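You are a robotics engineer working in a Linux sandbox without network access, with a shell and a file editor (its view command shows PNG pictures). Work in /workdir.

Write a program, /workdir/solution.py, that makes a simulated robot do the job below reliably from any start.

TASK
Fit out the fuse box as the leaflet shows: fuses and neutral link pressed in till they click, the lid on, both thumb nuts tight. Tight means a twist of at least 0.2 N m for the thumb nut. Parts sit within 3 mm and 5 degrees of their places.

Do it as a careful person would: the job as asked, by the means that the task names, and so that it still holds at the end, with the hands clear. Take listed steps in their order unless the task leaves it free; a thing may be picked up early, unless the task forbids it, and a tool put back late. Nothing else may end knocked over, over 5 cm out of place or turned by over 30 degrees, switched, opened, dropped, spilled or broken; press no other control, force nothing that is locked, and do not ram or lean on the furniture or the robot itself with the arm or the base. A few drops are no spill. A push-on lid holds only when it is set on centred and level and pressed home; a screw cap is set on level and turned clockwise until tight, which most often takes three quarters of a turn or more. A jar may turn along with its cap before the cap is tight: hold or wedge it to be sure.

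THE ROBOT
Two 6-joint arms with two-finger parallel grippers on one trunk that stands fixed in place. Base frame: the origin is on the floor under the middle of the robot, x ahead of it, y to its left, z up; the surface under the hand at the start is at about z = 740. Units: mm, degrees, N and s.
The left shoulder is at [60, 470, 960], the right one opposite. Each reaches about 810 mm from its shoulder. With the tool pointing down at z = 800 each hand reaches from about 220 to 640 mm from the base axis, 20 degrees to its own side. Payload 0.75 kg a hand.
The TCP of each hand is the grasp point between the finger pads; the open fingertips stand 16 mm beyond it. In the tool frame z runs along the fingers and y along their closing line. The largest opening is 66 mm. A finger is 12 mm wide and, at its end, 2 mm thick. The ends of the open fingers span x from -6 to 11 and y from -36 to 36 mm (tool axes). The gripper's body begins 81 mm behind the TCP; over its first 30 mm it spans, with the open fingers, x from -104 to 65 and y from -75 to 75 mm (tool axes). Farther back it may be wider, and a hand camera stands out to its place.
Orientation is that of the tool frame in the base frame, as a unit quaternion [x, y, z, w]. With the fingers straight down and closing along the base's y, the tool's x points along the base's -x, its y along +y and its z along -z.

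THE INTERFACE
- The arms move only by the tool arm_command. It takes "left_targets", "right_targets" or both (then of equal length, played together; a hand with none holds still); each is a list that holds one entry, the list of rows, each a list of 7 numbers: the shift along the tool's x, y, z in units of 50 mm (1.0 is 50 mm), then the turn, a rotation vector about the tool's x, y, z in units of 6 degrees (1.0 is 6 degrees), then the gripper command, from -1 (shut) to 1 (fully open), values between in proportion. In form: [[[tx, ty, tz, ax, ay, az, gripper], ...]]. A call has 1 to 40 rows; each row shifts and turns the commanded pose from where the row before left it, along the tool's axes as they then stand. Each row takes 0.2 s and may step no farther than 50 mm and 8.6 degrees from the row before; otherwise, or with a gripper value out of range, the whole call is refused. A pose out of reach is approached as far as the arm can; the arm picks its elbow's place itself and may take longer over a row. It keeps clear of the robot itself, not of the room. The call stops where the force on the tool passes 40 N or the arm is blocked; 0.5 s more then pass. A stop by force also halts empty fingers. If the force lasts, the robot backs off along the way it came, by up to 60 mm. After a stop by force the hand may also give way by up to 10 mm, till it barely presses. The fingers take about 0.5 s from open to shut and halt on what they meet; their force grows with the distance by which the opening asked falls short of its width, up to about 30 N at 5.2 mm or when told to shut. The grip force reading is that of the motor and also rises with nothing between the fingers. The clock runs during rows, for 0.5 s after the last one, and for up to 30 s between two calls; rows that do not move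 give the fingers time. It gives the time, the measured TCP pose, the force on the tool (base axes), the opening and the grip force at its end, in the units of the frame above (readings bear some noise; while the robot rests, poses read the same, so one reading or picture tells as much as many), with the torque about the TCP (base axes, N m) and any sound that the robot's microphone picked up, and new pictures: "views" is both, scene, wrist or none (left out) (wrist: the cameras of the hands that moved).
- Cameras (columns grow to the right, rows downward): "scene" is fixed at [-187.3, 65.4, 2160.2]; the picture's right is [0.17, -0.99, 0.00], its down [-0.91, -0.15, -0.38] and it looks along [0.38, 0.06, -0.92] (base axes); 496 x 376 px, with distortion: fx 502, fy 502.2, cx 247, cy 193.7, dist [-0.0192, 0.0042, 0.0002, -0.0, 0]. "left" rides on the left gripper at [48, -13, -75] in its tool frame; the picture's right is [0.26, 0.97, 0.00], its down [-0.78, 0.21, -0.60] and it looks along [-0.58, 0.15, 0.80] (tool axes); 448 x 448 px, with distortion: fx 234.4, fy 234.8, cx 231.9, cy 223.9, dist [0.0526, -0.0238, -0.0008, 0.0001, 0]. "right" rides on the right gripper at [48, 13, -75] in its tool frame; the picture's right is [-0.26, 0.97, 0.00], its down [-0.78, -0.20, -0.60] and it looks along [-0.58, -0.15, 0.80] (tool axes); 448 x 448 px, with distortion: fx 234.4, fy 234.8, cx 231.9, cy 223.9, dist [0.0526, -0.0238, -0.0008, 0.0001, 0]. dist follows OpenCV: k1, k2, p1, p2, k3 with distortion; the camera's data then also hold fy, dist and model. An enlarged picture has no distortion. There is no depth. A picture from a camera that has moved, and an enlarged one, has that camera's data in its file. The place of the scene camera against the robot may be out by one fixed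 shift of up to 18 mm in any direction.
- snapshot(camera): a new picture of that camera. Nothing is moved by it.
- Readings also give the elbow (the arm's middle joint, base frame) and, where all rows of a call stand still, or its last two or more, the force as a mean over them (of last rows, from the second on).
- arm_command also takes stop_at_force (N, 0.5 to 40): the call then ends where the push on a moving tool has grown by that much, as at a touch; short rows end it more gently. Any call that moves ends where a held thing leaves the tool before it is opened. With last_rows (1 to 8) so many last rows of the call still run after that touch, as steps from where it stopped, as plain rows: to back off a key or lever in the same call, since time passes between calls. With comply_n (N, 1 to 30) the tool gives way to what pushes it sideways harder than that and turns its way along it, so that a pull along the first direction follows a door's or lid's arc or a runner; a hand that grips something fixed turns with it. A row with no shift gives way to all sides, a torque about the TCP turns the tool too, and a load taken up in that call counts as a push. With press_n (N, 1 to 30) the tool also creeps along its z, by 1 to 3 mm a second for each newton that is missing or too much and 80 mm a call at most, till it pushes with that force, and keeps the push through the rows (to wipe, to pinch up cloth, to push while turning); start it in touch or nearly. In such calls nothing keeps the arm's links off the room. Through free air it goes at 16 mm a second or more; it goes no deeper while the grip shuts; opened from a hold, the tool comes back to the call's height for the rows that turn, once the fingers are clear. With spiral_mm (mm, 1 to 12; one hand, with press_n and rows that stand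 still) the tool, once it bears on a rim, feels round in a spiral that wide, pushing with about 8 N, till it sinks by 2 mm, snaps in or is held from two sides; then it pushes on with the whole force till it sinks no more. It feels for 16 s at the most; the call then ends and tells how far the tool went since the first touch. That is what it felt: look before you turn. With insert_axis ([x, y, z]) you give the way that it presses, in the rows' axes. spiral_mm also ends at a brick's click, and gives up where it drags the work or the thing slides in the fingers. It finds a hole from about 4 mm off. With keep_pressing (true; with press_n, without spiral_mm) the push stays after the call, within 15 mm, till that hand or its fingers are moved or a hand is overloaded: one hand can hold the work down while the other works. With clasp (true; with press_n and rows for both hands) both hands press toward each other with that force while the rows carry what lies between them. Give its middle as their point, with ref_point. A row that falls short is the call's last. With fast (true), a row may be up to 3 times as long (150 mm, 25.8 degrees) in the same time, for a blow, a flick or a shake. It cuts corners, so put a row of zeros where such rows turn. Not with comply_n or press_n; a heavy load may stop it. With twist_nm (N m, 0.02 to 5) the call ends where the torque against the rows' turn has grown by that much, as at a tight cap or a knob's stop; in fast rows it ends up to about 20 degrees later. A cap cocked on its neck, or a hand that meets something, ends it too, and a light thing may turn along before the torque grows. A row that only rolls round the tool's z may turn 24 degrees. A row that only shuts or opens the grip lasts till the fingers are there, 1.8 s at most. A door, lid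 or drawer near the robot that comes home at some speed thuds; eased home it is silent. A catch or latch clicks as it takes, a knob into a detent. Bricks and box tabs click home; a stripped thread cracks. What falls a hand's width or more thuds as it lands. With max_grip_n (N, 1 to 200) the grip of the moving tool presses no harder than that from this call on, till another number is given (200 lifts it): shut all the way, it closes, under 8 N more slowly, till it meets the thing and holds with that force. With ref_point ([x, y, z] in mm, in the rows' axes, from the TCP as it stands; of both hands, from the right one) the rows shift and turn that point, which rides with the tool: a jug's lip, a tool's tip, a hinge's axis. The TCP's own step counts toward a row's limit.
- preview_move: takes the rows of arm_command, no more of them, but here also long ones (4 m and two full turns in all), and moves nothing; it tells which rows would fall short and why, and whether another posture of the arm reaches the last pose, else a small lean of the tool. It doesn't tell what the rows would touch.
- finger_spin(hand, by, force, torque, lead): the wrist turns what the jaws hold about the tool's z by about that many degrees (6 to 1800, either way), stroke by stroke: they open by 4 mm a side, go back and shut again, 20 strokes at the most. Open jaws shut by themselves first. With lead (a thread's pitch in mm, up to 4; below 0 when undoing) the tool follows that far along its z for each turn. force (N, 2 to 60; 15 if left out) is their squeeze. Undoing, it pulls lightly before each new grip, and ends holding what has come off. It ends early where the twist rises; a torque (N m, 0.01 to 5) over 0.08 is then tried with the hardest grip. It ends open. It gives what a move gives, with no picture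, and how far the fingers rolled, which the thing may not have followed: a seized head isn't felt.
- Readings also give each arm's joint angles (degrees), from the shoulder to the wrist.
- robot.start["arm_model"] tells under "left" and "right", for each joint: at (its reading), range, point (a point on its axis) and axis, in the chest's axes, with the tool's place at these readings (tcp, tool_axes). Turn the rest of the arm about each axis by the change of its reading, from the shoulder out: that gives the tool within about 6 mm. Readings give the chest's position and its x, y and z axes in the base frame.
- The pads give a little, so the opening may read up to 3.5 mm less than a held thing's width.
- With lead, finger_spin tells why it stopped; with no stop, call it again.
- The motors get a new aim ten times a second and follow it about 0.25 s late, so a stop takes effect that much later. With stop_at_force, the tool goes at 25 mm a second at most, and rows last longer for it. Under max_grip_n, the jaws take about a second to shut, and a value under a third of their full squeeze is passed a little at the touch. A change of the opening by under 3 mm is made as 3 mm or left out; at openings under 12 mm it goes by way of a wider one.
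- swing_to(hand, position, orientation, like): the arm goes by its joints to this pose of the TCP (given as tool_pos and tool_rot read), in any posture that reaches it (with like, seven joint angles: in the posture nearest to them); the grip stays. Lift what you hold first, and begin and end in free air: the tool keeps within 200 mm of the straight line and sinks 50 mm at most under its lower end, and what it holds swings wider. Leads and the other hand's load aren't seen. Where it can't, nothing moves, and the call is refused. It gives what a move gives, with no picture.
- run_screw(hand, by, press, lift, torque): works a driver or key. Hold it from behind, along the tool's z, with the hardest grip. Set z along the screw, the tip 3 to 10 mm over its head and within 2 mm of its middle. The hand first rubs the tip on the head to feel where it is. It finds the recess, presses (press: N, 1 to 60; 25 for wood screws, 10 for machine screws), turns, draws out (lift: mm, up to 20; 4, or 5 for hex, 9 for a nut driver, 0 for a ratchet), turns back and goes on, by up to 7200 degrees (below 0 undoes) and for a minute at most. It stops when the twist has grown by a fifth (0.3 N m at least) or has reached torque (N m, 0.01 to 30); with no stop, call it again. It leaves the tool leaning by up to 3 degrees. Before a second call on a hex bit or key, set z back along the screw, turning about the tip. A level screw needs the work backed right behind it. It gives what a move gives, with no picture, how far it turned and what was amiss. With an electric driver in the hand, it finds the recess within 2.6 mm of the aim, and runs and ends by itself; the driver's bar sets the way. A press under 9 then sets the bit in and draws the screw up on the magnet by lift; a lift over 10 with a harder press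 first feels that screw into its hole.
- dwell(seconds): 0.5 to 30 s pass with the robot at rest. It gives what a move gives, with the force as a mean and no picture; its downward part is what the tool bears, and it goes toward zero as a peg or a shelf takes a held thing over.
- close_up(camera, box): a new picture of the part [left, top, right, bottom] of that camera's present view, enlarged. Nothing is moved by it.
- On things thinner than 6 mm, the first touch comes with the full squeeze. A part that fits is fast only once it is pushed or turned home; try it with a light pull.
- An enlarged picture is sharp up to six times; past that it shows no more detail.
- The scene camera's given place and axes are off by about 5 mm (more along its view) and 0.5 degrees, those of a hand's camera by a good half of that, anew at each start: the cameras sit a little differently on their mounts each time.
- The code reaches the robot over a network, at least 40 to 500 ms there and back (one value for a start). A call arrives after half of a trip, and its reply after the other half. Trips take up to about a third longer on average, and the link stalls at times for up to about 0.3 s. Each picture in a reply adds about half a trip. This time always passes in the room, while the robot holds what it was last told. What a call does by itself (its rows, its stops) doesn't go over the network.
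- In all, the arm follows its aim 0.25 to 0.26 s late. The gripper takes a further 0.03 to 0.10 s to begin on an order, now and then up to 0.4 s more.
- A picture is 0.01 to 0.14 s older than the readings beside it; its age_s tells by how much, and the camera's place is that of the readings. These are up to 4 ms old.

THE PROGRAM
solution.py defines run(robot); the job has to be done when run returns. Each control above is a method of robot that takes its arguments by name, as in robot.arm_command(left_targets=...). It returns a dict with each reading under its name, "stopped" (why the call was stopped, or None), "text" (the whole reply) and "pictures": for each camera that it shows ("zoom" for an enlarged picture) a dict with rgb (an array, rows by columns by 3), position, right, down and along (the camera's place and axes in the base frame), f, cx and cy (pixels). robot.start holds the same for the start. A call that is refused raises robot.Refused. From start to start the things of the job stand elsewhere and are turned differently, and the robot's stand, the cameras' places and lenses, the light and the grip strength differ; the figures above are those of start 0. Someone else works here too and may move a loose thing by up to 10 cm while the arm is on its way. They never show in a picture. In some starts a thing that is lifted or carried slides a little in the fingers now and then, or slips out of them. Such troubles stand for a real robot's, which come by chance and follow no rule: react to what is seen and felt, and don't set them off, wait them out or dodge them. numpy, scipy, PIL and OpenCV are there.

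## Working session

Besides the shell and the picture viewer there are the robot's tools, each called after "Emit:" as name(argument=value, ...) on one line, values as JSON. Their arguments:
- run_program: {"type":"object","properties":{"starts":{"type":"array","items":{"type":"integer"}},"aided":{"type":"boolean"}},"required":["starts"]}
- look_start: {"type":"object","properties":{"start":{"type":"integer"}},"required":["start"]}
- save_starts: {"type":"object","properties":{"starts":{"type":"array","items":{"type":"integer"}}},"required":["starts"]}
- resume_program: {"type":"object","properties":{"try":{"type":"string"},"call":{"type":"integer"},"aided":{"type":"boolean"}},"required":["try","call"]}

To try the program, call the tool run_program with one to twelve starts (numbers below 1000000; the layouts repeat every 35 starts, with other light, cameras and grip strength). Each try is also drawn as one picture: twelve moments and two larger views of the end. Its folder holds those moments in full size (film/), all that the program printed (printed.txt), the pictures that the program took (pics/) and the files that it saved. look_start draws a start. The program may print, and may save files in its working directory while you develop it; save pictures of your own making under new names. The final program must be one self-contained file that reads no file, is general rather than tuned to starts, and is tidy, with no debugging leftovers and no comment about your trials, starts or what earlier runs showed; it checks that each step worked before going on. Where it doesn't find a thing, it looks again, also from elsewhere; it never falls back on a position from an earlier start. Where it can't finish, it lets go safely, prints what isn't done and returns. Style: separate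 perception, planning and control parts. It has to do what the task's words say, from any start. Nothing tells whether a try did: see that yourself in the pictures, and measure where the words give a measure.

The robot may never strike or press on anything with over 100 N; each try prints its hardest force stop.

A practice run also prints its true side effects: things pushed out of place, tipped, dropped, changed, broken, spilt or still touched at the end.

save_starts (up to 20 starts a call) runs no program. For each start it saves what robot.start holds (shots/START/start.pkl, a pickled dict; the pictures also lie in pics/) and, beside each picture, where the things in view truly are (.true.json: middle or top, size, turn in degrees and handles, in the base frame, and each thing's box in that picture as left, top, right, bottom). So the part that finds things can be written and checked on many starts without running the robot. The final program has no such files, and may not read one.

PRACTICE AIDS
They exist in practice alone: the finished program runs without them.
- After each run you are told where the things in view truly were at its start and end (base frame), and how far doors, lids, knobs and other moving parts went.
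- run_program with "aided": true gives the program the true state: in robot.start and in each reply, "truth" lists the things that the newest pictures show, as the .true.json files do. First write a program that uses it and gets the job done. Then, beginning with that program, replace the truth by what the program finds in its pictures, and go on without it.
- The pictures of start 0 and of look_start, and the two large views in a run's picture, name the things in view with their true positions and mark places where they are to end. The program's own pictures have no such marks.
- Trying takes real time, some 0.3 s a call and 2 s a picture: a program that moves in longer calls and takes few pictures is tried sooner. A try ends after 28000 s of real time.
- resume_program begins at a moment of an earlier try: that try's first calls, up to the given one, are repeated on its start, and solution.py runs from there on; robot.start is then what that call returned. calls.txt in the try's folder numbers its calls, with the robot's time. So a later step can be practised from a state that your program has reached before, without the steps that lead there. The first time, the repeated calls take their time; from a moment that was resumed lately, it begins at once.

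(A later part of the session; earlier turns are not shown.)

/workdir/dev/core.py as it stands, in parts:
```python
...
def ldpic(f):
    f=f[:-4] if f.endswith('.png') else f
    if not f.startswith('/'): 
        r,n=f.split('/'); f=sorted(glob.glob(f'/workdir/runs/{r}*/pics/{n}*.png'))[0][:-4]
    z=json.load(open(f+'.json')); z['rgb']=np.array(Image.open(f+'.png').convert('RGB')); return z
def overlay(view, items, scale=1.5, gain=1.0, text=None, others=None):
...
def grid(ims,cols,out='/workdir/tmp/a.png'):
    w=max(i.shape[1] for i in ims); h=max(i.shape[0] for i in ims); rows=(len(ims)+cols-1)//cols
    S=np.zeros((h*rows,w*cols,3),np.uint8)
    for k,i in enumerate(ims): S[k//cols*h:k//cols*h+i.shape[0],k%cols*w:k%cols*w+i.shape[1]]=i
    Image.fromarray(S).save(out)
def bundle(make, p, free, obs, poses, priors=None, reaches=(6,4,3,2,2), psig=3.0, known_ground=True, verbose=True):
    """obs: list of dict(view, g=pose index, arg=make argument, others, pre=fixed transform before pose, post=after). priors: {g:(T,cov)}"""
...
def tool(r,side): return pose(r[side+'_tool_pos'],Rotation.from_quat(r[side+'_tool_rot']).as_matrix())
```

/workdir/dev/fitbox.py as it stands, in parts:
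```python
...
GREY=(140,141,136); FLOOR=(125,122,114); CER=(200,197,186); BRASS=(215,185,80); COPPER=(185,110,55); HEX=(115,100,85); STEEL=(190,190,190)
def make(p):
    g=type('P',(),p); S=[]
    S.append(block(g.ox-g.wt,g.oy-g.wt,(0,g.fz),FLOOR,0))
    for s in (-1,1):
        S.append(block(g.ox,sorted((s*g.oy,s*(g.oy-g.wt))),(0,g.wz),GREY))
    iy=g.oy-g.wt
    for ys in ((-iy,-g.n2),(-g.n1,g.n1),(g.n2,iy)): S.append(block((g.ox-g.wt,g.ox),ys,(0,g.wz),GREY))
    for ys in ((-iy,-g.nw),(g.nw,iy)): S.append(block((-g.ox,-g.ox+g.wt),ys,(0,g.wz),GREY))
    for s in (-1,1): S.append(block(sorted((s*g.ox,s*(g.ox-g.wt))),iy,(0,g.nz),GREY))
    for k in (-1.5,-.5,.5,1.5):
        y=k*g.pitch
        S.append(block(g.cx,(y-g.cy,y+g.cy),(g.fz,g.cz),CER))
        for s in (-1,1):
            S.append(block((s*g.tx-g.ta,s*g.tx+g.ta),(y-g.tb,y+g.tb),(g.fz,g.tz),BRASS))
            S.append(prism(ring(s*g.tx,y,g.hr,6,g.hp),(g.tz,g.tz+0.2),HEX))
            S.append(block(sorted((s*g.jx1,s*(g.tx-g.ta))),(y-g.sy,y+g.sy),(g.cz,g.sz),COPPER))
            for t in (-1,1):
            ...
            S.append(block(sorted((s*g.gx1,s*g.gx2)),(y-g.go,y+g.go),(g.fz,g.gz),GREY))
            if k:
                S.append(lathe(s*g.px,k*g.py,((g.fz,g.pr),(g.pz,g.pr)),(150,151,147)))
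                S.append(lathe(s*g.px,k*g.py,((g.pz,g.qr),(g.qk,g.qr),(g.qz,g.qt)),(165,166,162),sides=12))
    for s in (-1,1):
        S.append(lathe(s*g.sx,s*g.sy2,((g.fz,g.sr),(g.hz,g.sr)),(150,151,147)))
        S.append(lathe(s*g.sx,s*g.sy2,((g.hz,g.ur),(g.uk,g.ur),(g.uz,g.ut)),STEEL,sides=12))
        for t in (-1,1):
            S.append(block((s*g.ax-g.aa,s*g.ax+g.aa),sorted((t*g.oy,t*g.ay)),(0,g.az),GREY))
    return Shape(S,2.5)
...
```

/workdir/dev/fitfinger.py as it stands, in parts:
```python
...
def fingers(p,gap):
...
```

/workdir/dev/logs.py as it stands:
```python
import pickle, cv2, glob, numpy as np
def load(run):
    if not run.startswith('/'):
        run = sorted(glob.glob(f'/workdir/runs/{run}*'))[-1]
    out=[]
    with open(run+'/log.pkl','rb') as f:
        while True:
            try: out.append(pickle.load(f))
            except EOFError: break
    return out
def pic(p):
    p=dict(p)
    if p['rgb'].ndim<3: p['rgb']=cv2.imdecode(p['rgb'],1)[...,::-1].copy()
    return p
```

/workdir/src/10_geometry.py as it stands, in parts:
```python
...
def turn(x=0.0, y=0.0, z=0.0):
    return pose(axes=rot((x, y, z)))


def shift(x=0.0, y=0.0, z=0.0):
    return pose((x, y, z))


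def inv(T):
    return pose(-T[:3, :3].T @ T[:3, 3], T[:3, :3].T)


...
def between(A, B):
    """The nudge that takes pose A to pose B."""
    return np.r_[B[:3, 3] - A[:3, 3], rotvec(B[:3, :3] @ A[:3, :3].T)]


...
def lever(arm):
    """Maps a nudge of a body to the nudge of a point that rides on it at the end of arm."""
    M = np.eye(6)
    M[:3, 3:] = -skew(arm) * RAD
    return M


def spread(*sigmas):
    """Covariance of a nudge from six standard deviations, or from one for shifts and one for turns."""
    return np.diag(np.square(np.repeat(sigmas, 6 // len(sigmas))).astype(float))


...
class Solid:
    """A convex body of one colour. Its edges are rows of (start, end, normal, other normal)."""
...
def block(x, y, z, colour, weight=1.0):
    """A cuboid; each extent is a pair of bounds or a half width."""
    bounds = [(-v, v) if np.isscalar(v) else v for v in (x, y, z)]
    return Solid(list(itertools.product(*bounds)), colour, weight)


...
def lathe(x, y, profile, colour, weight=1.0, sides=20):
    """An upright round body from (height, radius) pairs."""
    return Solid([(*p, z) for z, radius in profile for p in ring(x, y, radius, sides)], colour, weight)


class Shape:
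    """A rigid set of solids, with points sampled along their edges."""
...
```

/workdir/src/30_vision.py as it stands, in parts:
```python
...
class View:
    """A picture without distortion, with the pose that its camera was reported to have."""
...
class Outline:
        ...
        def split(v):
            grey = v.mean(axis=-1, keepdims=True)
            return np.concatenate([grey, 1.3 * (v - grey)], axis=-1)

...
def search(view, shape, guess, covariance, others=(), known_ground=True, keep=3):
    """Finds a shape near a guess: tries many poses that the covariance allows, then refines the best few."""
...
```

View /workdir/tmp/a.png

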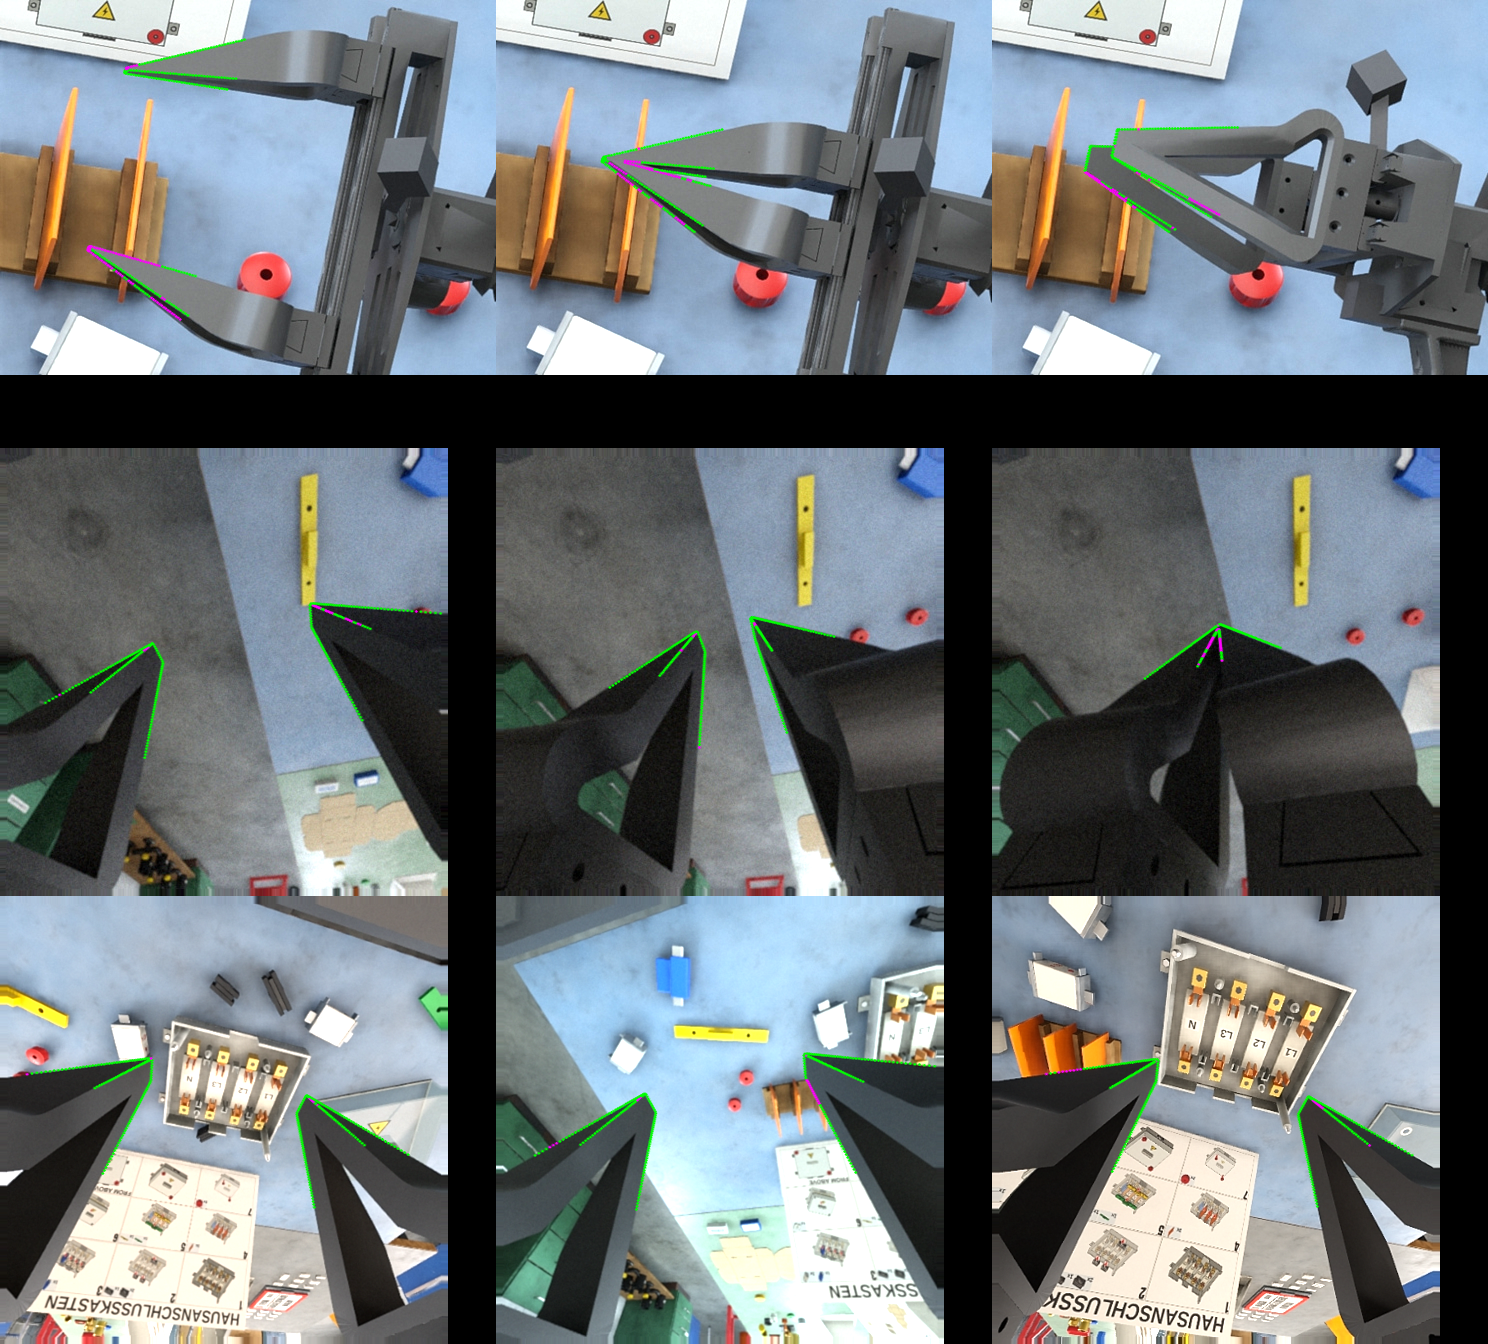

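```bash
cd /workdir/dev
cat > fitbox2.py <<'EOF'
from fitbox import *
from fitfinger import fingers
FP=dict(xa0=-0.44, xb0=9.52, yi0=-0.39, yo0=0.48, xa1=-14.79, xb1=17.72, yi1=3.40, yo1=18.52)
views,ps=pickle.load(open('/workdir/tmp/boxviews.pkl','rb'))
s=pickle.load(open('/workdir/shots/0/start.pkl','rb')); v=View(s['pictures']['left']); G=inv(v.pose)@tool(s,'left'); L=lever(G[:3,3])
F=fingers(FP,66); G=search(v,F,G,L@spread(2.3,.3)@L.T).pose
obs=[dict(view=v,g=i,others=[(F,G)] if i else [],rs=1.0 if i%4==1 or i==0 else 1.5,w=0.3 if i%4==1 else 1) for i,v in enumerate(views)]
P.update(hp=30,pz=33,qk=39,qz=42,hz=80,uk=90,uz=92,oy=103,ox=92,ay=124,aa=9,jz=33,jx0=31,tb=7.5)
for it in range(2):
    P,ps=bundle(make,P,[k for k in P if k not in ('pitch','hp','tz')],obs,ps,reaches=(6,5,4,3) if it==0 else (3,2.5,2,2))
pickle.dump((P,views,ps,F,G),open('/workdir/tmp/boxfit.pkl','wb'))
sh=make(P)
grid([overlay(views[i],[(sh,ps[i])],1.6,others=[(F,G)]) for i in (6,7,10,12)],2)
EOF
python3 fitbox2.py
```

```text
ox=95.03, oy=106.06, wt=3.91, fz=0.31, wz=29.78, n1=15.22, n2=48.75, nw=22.61, nz=4.26, cx=41.77, cy=14.80, cz=9.57, tx=57.98, ta=8.79, tb=7.82, hr=4.27, sy=5.78, sz=12.66, jx0=29.65, jx1=38.97, ji=3.37, jo=6.37, jz=36.35, jf=5.53, jk=33.24(±0.2), gx0=35.10, gx1=44.59, gx2=46.81, gi=1.93, go=4.92, gz=22.20, gf=4.97, gk=18.60(±0.2), px=57.97, py=48.00, pr=5.47, pz=24.23, qr=3.04, qk=35.25(±0.2), qz=37.43, qt=1.76, sx=79.73, sy2=89.82, sr=6.56, hz=79.10(±0.2), ur=2.62, uk=88.00(±1.1), uz=91.61(±0.2), ut=2.04, ax=59.99, aa=10.76, ay=123.38, az=-1.20(±0.5)
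ox=95.00, oy=106.05, wt=3.92, fz=0.33, wz=29.78, n1=15.18, n2=48.76, nw=22.61, nz=4.27, cx=41.79, cy=14.81, cz=9.51, tx=57.97, ta=8.78, tb=7.83, hr=4.30, sy=5.80, sz=12.76, jx0=29.64, jx1=38.91, ji=3.37, jo=6.42, jz=36.89, jf=5.50, jk=33.19(±0.2), gx0=35.08, gx1=44.55, gx2=46.82, gi=1.92, go=4.93, gz=22.18, gf=4.97, gk=18.51(±0.2), px=57.96, py=48.00, pr=5.49, pz=24.20, qr=3.05, qk=35.20(±0.2), qz=37.40, qt=1.74, sx=79.77, sy2=89.85, sr=6.61, hz=78.96(±0.2), ur=2.64, uk=88.41(±1.6), uz=91.56(±0.2), ut=2.02, ax=59.98, aa=10.71, ay=123.33, az=-1.42(±0.6)
```

View /workdir/tmp/a.png

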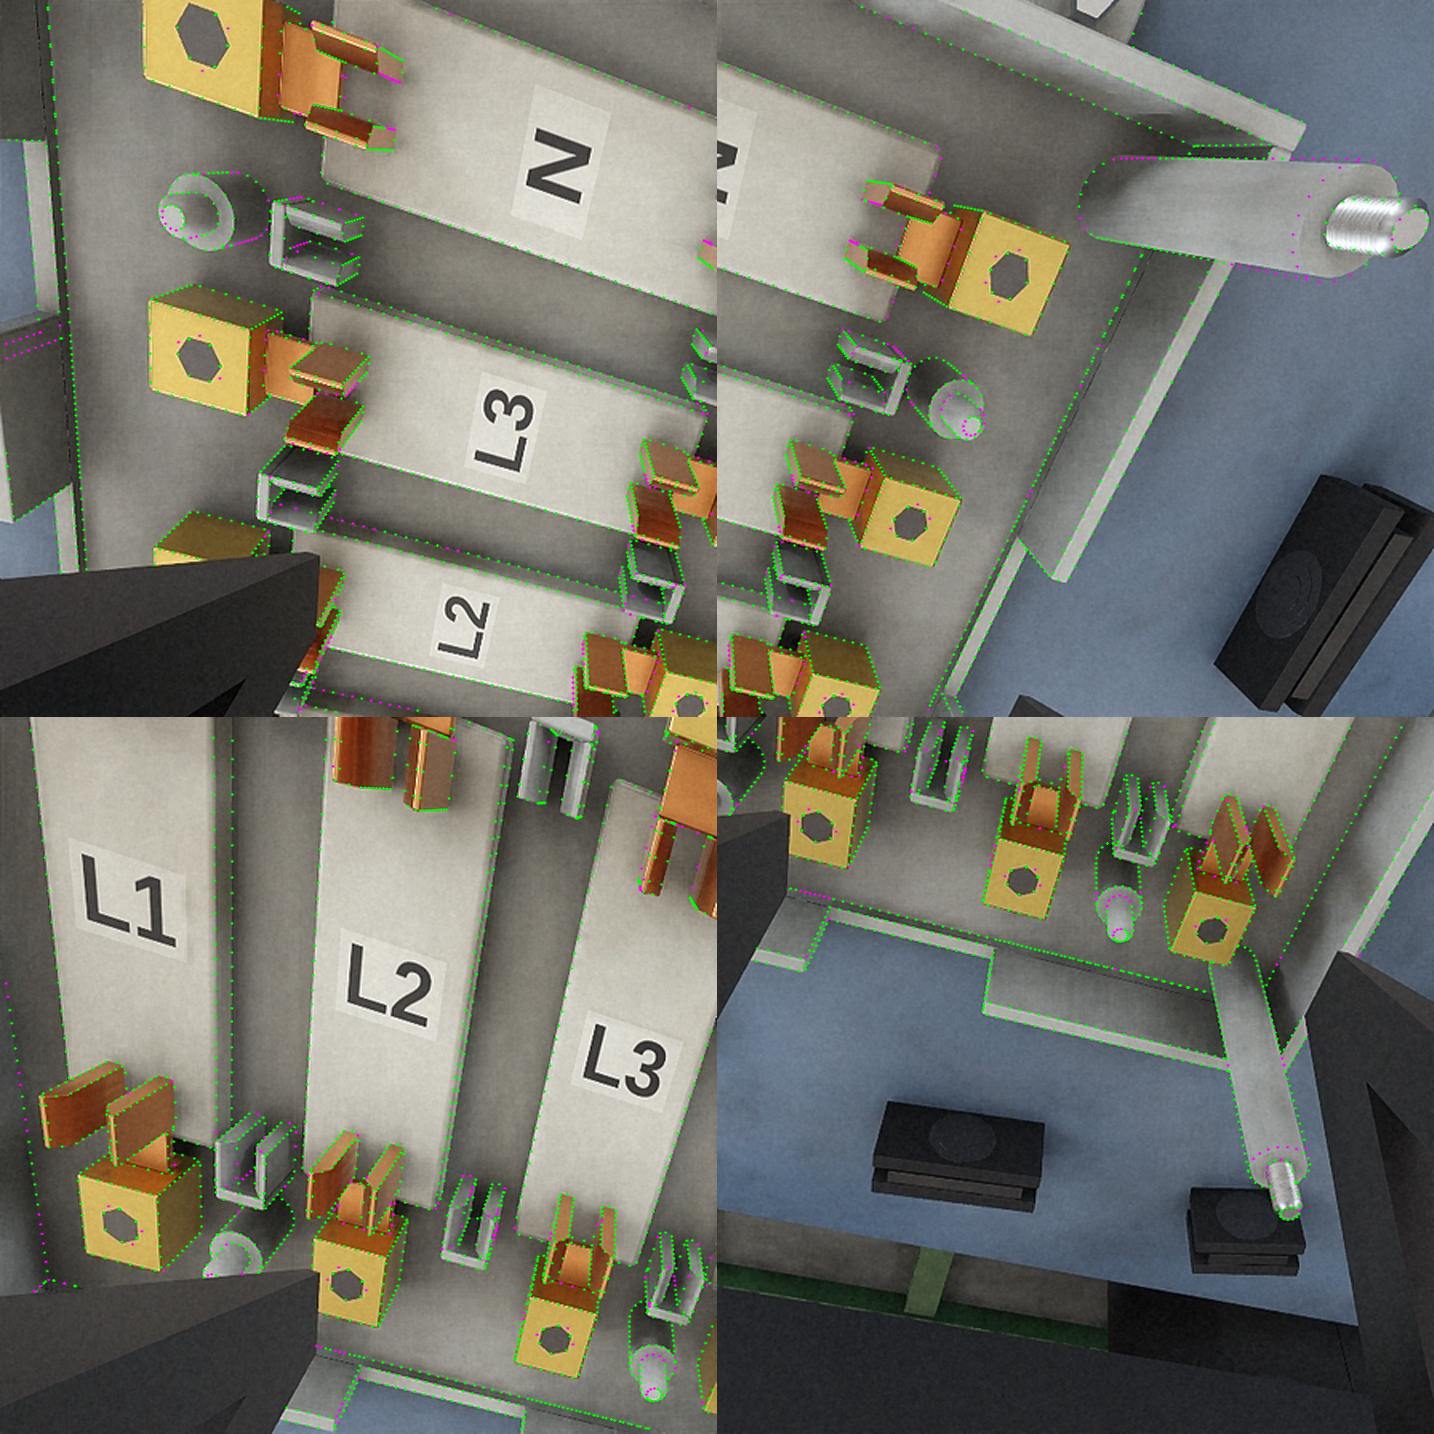

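```bash
cd /workdir/dev; python3 - <<'EOF'
s=open('fitbox.py').read()
s=s.replace("""    for ys in ((-iy,-g.n2),(-g.n1,g.n1),(g.n2,iy)): S.append(block((g.ox-g.wt,g.ox),ys,(0,g.wz),GREY))
    for ys in ((-iy,-g.nw),(g.nw,iy)): S.append(block((-g.ox,-g.ox+g.wt),ys,(0,g.wz),GREY))
    for s in (-1,1): S.append(block(sorted((s*g.ox,s*(g.ox-g.wt))),iy,(0,g.nz),GREY))""",
"""    for s,ya,yb in ((1,(-iy,-g.n2),(-iy,-g.m2)),(1,(-g.n1,g.n1),(-g.m1,g.m1)),(1,(g.n2,iy),(g.m2,iy)),(-1,(-iy,-g.nw),(-iy,-g.mw)),(-1,(g.nw,iy),(g.mw,iy))):
        S.append(Solid([(s*x,y,z) for x in (g.ox-g.wt,g.ox) for ys,z in ((ya,g.wz),(yb,g.nz)) for y in ys],GREY))
    for s in (-1,1): S.append(block(sorted((s*g.ox,s*(g.ox-g.wt))),iy,(g.z0,g.nz),GREY))""").replace("(0,g.wz),GREY","(g.z0,g.wz),GREY").replace("(0,g.fz),FLOOR","(g.z0,g.fz),FLOOR").replace("(0,g.az)","(g.z0,g.az)")
open('fitbox.py','w').write(s)
EOF
cat > fitbox3.py <<'EOF'
from fitbox import *
P,views,ps,F,G=pickle.load(open('/workdir/tmp/boxfit.pkl','rb'))
P.update(z0=-4,n1=15,n2=49,m1=17,m2=47,nw=25,mw=22.5,az=-1)
obs=[dict(view=v,g=i,others=[(F,G)] if i else [],rs=1.0 if i%4==1 or i==0 else 1.5,w=0.3 if i%4==1 else 1) for i,v in enumerate(views)]
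P,ps=bundle(make,P,'z0 n1 n2 m1 m2 nw mw az nz wz fz'.split(),obs,ps,reaches=(5,4,3,2,2))
v=views[0]
sh=make(P)
ims=[]
for i,(a,b) in ((6,(0,150)),(7,(130,250)),(3,(60,0)),(4,(50,170)),(12,(0,80)),(15,(0,0))):
    ims.append(overlay(views[i],[(sh,ps[i])],2.2,others=[(F,G)])[int(b*2.2):int(b*2.2)+430,int(a*2.2):int(a*2.2)+480])
grid(ims,3)
EOF
python3 fitbox3.py
cat > fitparts.py <<'EOF'
from core import *
from fitfinger import fingers
WHITE=(205,203,195); METAL=(160,160,158); BLUE=(40,85,175); BLACK=(38,38,40); RED=(165,30,32); YEL=(190,170,30); ORANGE=(190,105,20)
def fuse(p):
    g=type('P',(),p); S=[block(g.bl,g.bw,(g.b0,g.b1),WHITE)]
    for s in (-1,1):
        S.append(block(sorted((s*g.bl,s*g.el)),14.5,(0,g.eh),METAL))
        S.append(block(sorted((s*g.el,s*39)),g.kt,(g.k0,g.k1),WHITE))
        S.append(block(sorted((s*g.l0,s*g.l1)),g.lw,(g.eh,48),METAL))
    return Shape(S,1.0)
def link(p):
    g=type('P',(),p); S=[block(g.bl,11,(0,g.b1),BLUE),block(g.hl,g.hw,(g.b1,48),BLUE)]
    for s in (-1,1): S.append(block(sorted((s*g.bl,s*39)),g.kt,(g.k0,g.k1),WHITE))
    return Shape(S,1.0)
def cover(p):
    g=type('P',(),p); S=[block(82,10,(0,g.t),YEL),block(g.hl,g.hw,(g.t,24),YEL)]
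    for s in (-1,1): S.append(lathe(s*g.hx,0,((g.t,g.hr),(g.t+0.1,g.hr)),(50,45,30),sides=12))
    return Shape(S,1.5)
def nut(p):
    g=type('P',(),p)
    return Shape([lathe(0,0,((0,g.r),(20,g.r)),RED,sides=32),lathe(0,0,((20,g.hr),(20.1,g.hr)),(40,15,15),sides=16)],1.5)
def grommet(p,L):
    g=type('P',(),p); S=[]
    for s in (-1,1):
        S.append(Solid([(x,s*y,z) for x in (-L,L) for y,z in ((g.yo,0),(g.yo,g.h),(g.yi,g.h),(g.yi,g.zk),(g.yb,0))],BLACK))
    S.append(Solid([(s*x,y,z) for s in (-1,1) for y in (-g.cw,g.cw) for x,z in ((L-g.ct,g.c1),(L-g.cb,g.c0))],BLACK))
    return Shape(S,1.0)
def lying(c,yaw,w,h,flip=1):
    return shift(*c)@turn(z=yaw)@turn(x=90*flip)@shift(z=-h/2)
if __name__=='__main__':
    out=[]
    def start(names,sh,cands,sig=(12,3)):
        vs=[View(ldpic('005/'+n)) for n in names]; res=[]
        best=None
        for W in cands:
            fs=[]
            for v in vs:
                G=inv(v.pose)@W; L=lever(G[:3,3]); fs.append(search(v,sh,G,L@spread(6,2.5)@L.T+spread(1,3)))
            sc=np.mean([f.support for f in fs])
            if best is None or sc>best[0]: best=sc,fs,W
        print(names,[round(f.support,2) for f in best[1]],[between(inv(v.pose)@best[2],f.pose).round(1) for v,f in zip(vs,best[1])][:2])
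        return vs,[f.pose for f in best[1]]
    def do(make,P,vs,ps,args=None,show=2,gain=1.5):
        obs=[dict(view=v,g=i,arg=args[i] if args else None) for i,v in enumerate(vs)]
        for it in range(2): P,ps=bundle(make,P,list(P),obs,ps,reaches=(8,6,5,4) if it==0 else (3,3,2,2),verbose=it==1)
        for i in np.linspace(0,len(vs)-1,show).astype(int): out.append(overlay(vs[i],[(make(P,args[i]) if args else make(P),ps[i])],1.1,gain))
        return P
    P=dict(bl=24,bw=14,b0=1,b1=39,el=27,eh=40,kt=3,k0=12,k1=27,l0=24.5,l1=27,lw=5)
    do(fuse,P,*start(('055','058','062','065'),fuse(P),[lying((315,-29,754.5),y,29,48,f) for y in (179,) for f in (1,-1)]))
    P=dict(bl=27,b1=26,hl=22,hw=7,kt=3,k0=5,k1=20)
    do(link,P,*start(('069','072','076','079','083'),link(P),[lying((291,-120,751),y,22,48,f) for y in (54,) for f in (1,-1)]))
    P=dict(t=6,hl=22,hw=5,hx=48,hr=3.5)
    do(cover,P,*start(('086','090','093'),cover(P),[shift(346,-277,740)@turn(z=-4)]),show=1)
    P=dict(r=13.5,hr=3.2)
    do(nut,P,*start(('097',),nut(P),[shift(504,-196,740)]),show=1)
    P=dict(yo=8.5,h=25,yi=3,zk=5,yb=4.5,cw=2.5,ct=4,cb=6,c1=24,c0=3)
    a=start(('112','115','119','122'),grommet(P,27),[shift(249,221,740)@turn(z=95)]); b=start(('126','129'),grommet(P,19),[shift(240,114,740)@turn(z=-75)])
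    do(grommet,P,a[0]+b[0],a[1]+b[1],[27]*4+[19]*2,show=3,gain=2.5)
    grid(out,3,'/workdir/tmp/b.png')
EOF
python3 fitparts.py
```

```text
z0=-6.55(±0.4), n1=15.36, n2=48.76(±0.2), m1=15.01(±0.2), m2=48.76(±0.2), nw=22.62, mw=22.61, az=-0.30(±0.2), nz=4.24, wz=29.79, fz=0.34
('055', '058', '062', '065') [0.43, 0.51, 0.48, 0.39] [array([ 5.9,  8.3, -6. , -6. ,  1.7,  1.3]), array([-0.5,  6.2,  2.3, -0.3, -2. , -1. ])]
bl=23.69, bw=14.66, b0=1.33, b1=39.76, el=27.96, eh=39.72, kt=2.23(±0.2), k0=9.32, k1=25.96, l0=25.62, l1=25.68, lw=8.23(±0.2)
('069', '072', '076', '079', '083') [0.58, 0.47, 0.5, 0.53, 0.55] [array([ 6.6,  4.7,  3.5, -2.2,  4. ,  0.7]), array([-0.5,  6.2,  4.7, -2.6,  1. , -0.9])]
bl=26.82, b1=25.69, hl=22.17, hw=5.64, kt=3.28, k0=4.98(±0.2), k1=23.72
('086', '090', '093') [0.87, 0.81, 0.69] [array([ 1.1, 11.6, -0. , -2.3,  1.3,  0.2]), array([-9.1,  3.5, -2.5, -0.3, -2. , -2.3])]
t=6.83(±0.2), hl=21.54(±0.2), hw=5.55, hx=48.08, hr=3.49
('097',) [0.5] [array([ 0.7,  6.2,  1.4, -2.5, -0.6, -1.9])]
r=21.99(±0.5), hr=4.85(±0.2)
('112', '115', '119', '122') [0.82, 0.67, 0.57, 0.79] [array([-11.4,   2.9,   2.9,   0.4,  -0.8,   1.4]), array([-3.9,  8.2,  2.8, -0.2,  0.9,  2.3])]
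('126', '129') [0.81, 0.55] [array([-12.8,   1.1,   2. ,   0.4,  -1.9,   1.5]), array([-4.5,  7.6,  2.2,  1.2,  0.4,  2.5])]
yo=8.94, h=25.50(±0.2), yi=3.55, zk=0.32(±0.5), yb=4.50(±3.0), cw=2.53, ct=5.02, cb=5.00(±0.2), c1=25.47(±0.2), c0=0.31(±0.6)
```

View /workdir/tmp/a.png

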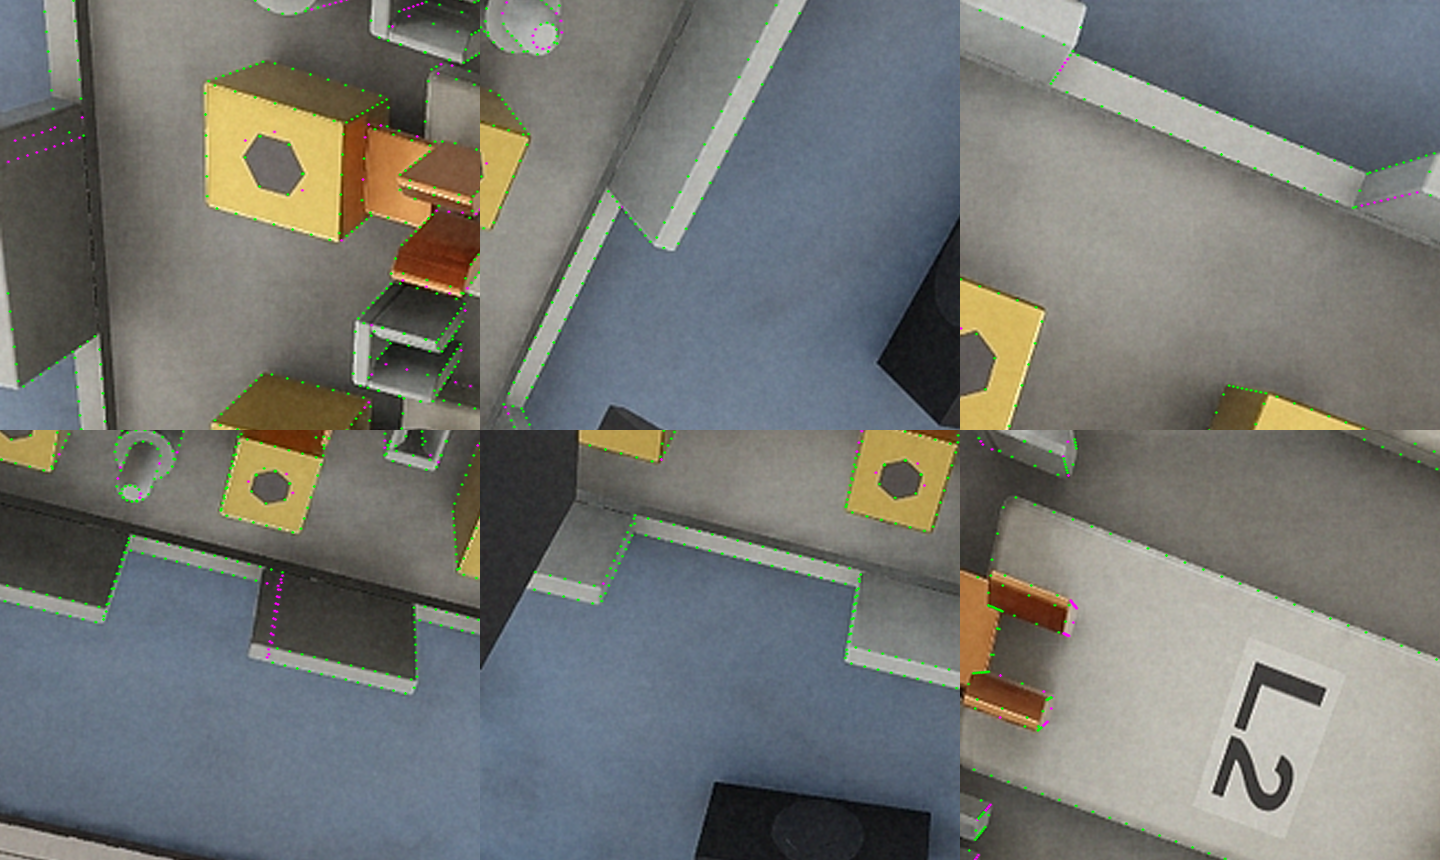

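View /workdir/tmp/b.png

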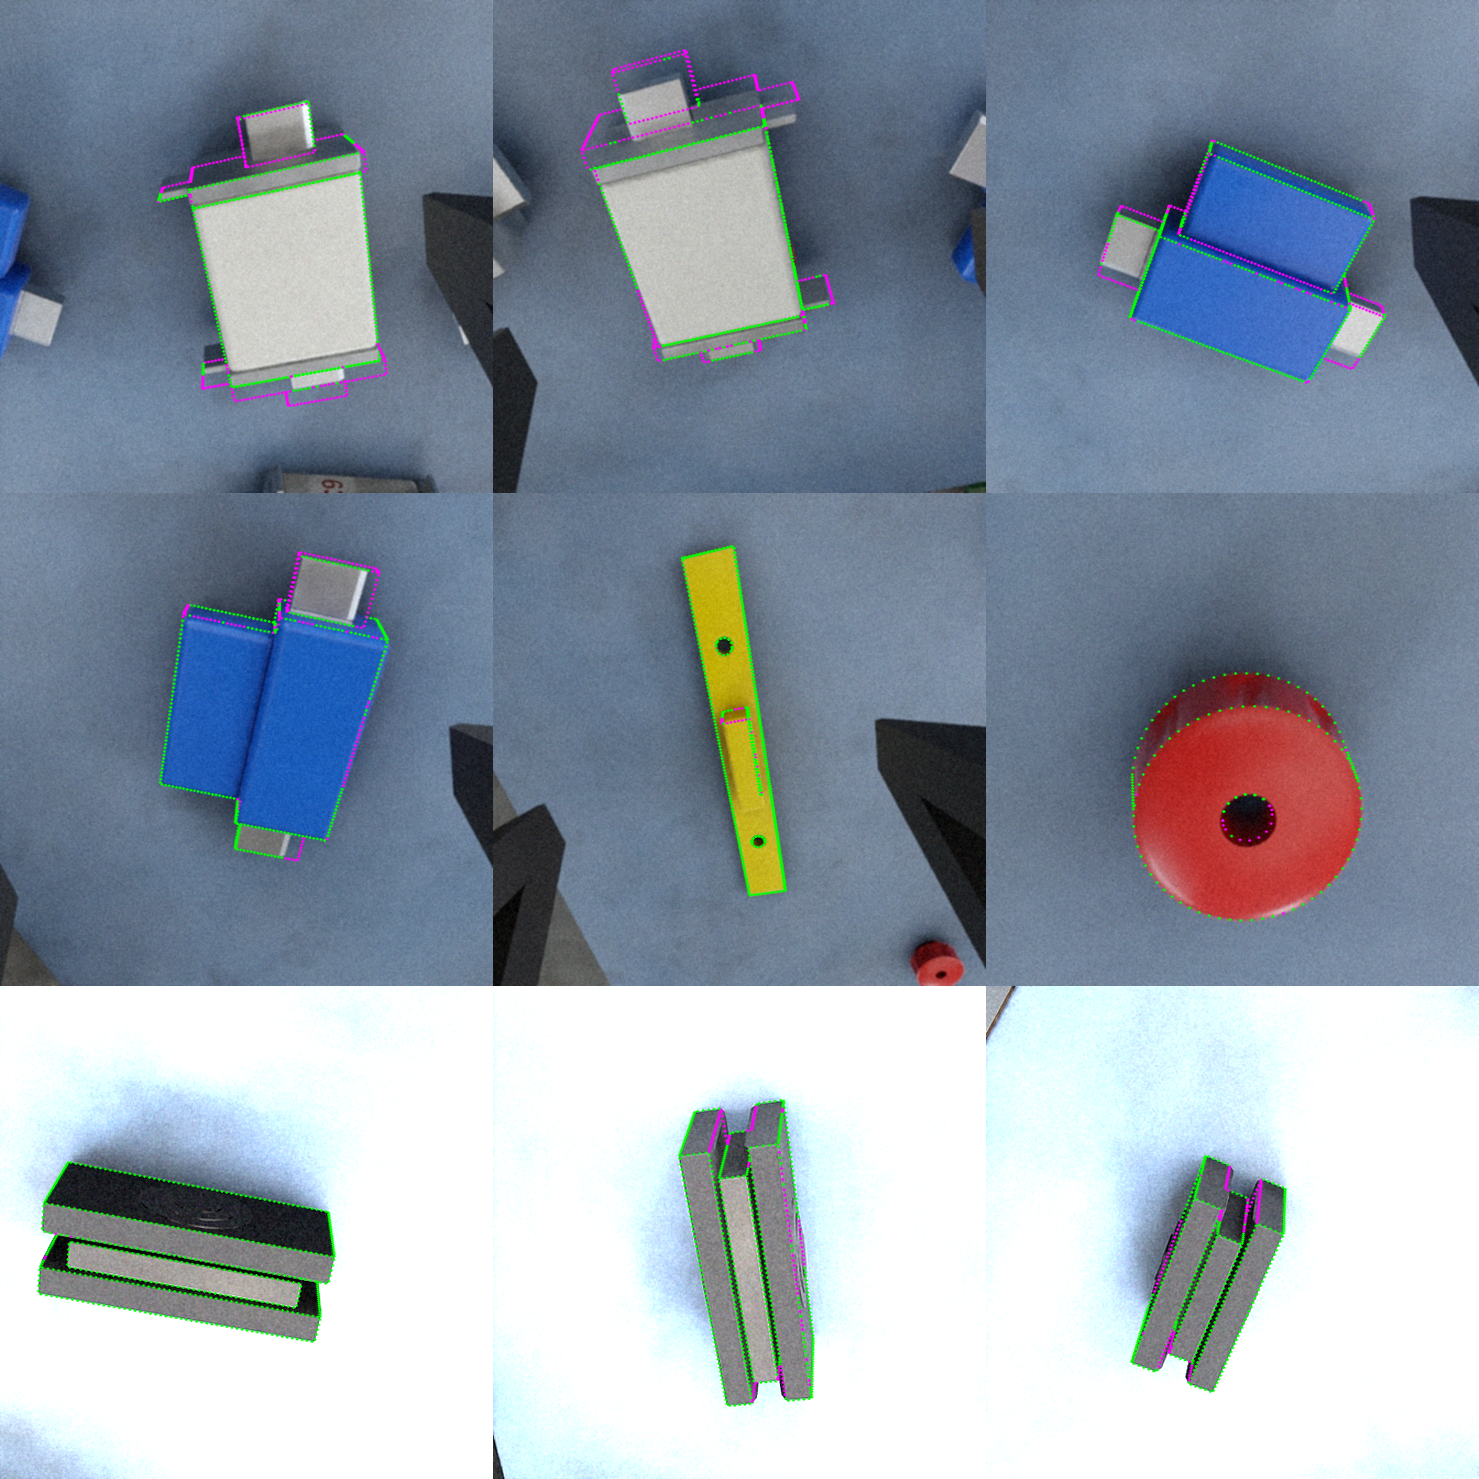

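```bash
cd /workdir/dev; python3 - <<'EOF'
s=open('fitbox.py').read()
s=s.replace("(1,(-g.n1,g.n1),(-g.m1,g.m1)),(1,(g.n2,iy),(g.m2,iy))","(1,(-g.m1,g.n1),(-g.m1,g.n1)),(1,(g.m2,iy),(g.m2,iy))").replace("(-iy,-g.m2))","(-iy,-g.n2))")
open('fitbox.py','w').write(s)
EOF
sed -i 's/m1=17,m2=47,nw=25/m1=19.5,m2=44.5,nw=22.6/; s/z0=-4/z0=-6/' fitbox3.py; python3 fitbox3.py
cat > fitparts2.py <<'EOF'
from fitparts import *
def fuse(p):
    g=type('P',(),p); S=[block(g.bl,g.bw,(g.b0,g.b1),WHITE)]
    for s in (-1,1):
        S.append(block(sorted((s*g.bl,s*g.el)),14.5,(0,g.eh),METAL))
        S.append(Solid([(s*x,t*y,z) for x in (g.el,39) for t in (-1,1) for y,z in ((g.kt,g.k1),(g.kt,g.kk),(g.kb,g.k0))],WHITE))
        S.append(block(sorted((s*g.l0,s*g.l1)),g.lw,(g.eh,g.lh),METAL))
    return Shape(S,1.0)
def link(p):
    g=type('P',(),p); S=[block(g.bl,11,(0,g.b1),BLUE),block(g.hl,g.hw,(g.b1,g.h),BLUE)]
    for s in (-1,1): S.append(Solid([(s*x,t*y,z) for x in (g.bl,39) for t in (-1,1) for y,z in ((g.kt,g.k1),(g.kt,g.kk),(g.kb,g.k0))],WHITE))
    return Shape(S,1.0)
out=[]
def go(make,P,names,W,fixed=()):
    vs=[View(ldpic('005/'+n)) for n in names]
    for rnd in range(3):
        sh=make(P); ps=[]
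        for v in vs:
            G=inv(v.pose)@W; L=lever(G[:3,3]); f=search(v,sh,G,L@spread(5,2.5)@L.T+spread(1,2),keep=8); ps.append(f.pose); print(round(f.support,2),end=' ')
        obs=[dict(view=v,g=i) for i,v in enumerate(vs)]
        P,ps=bundle(make,P,[k for k in P if k not in fixed],obs,ps,reaches=(6,5,4,3,3,2,2),psig=1.5)
    for i in range(3): out.append(overlay(vs[i+1],[(make(P),ps[i+1])],1.4,1.5)[60:-60,60:-60])
go(fuse,dict(bl=23.5,bw=14,b0=1,b1=39,el=27,eh=40,kt=3,kb=1.5,k0=10,kk=12.5,k1=26,l0=25,l1=27,lw=6,lh=48),('055','058','062','065'),lying((315,-29,754.5),179,29,48,-1))
go(link,dict(bl=27,b1=25,hl=22,hw=7,kt=3,kb=1.5,k0=4,kk=6.5,k1=20,h=48),('069','072','076','079','083'),lying((291,-120,751),54,22,48,-1))
grid(out,3,'/workdir/tmp/b.png')
EOF
python3 fitparts2.py
```

```text
z0=-6.62(±0.4), n1=15.21, n2=48.77, m1=19.32, m2=44.75, nw=22.62, mw=22.61, az=-0.30(±0.2), nz=4.24, wz=29.79, fz=0.34
0.47 0.52 0.52 0.43 bl=23.60, bw=13.45, b0=0.03, b1=39.79, el=27.90, eh=39.64, kt=3.08, kb=1.95(±0.2), k0=8.64, kk=12.22(±1.1), k1=23.79, l0=24.77, l1=26.46, lw=6.76, lh=47.71
0.68 0.66 0.64 0.6 bl=23.29, bw=14.16, b0=0.25, b1=39.77, el=27.87, eh=39.71, kt=3.31, kb=2.35(±0.2), k0=8.70, kk=11.68(±1.0), k1=23.80, l0=24.74, l1=26.40, lw=7.00, lh=47.68
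0.7 0.69 0.64 0.62 bl=23.30, bw=14.17, b0=0.25, b1=39.77, el=27.87, eh=39.71, kt=3.31, kb=2.34(±0.3), k0=8.70, kk=11.35(±1.0), k1=23.80, l0=24.74, l1=26.40, lw=7.00, lh=47.68
0.59 0.46 0.54 0.57 0.53 bl=26.81, b1=24.97, hl=21.74, hw=7.14, kt=3.57, kb=1.88(±0.6), k0=3.65(±0.2), kk=6.34, k1=23.25, h=47.19
0.63 0.53 0.6 0.65 0.57 bl=26.81, b1=24.95, hl=21.64, hw=7.24, kt=3.52, kb=2.53(±0.6), k0=3.44(±0.2), kk=6.30(±1.5), k1=23.25, h=47.18
0.64 0.53 0.59 0.63 0.58 bl=26.82, b1=24.94, hl=21.64, hw=7.25, kt=3.54, kb=2.75(±0.5), k0=3.40(±0.2), kk=6.26(±1.5), k1=23.24, h=47.17
```

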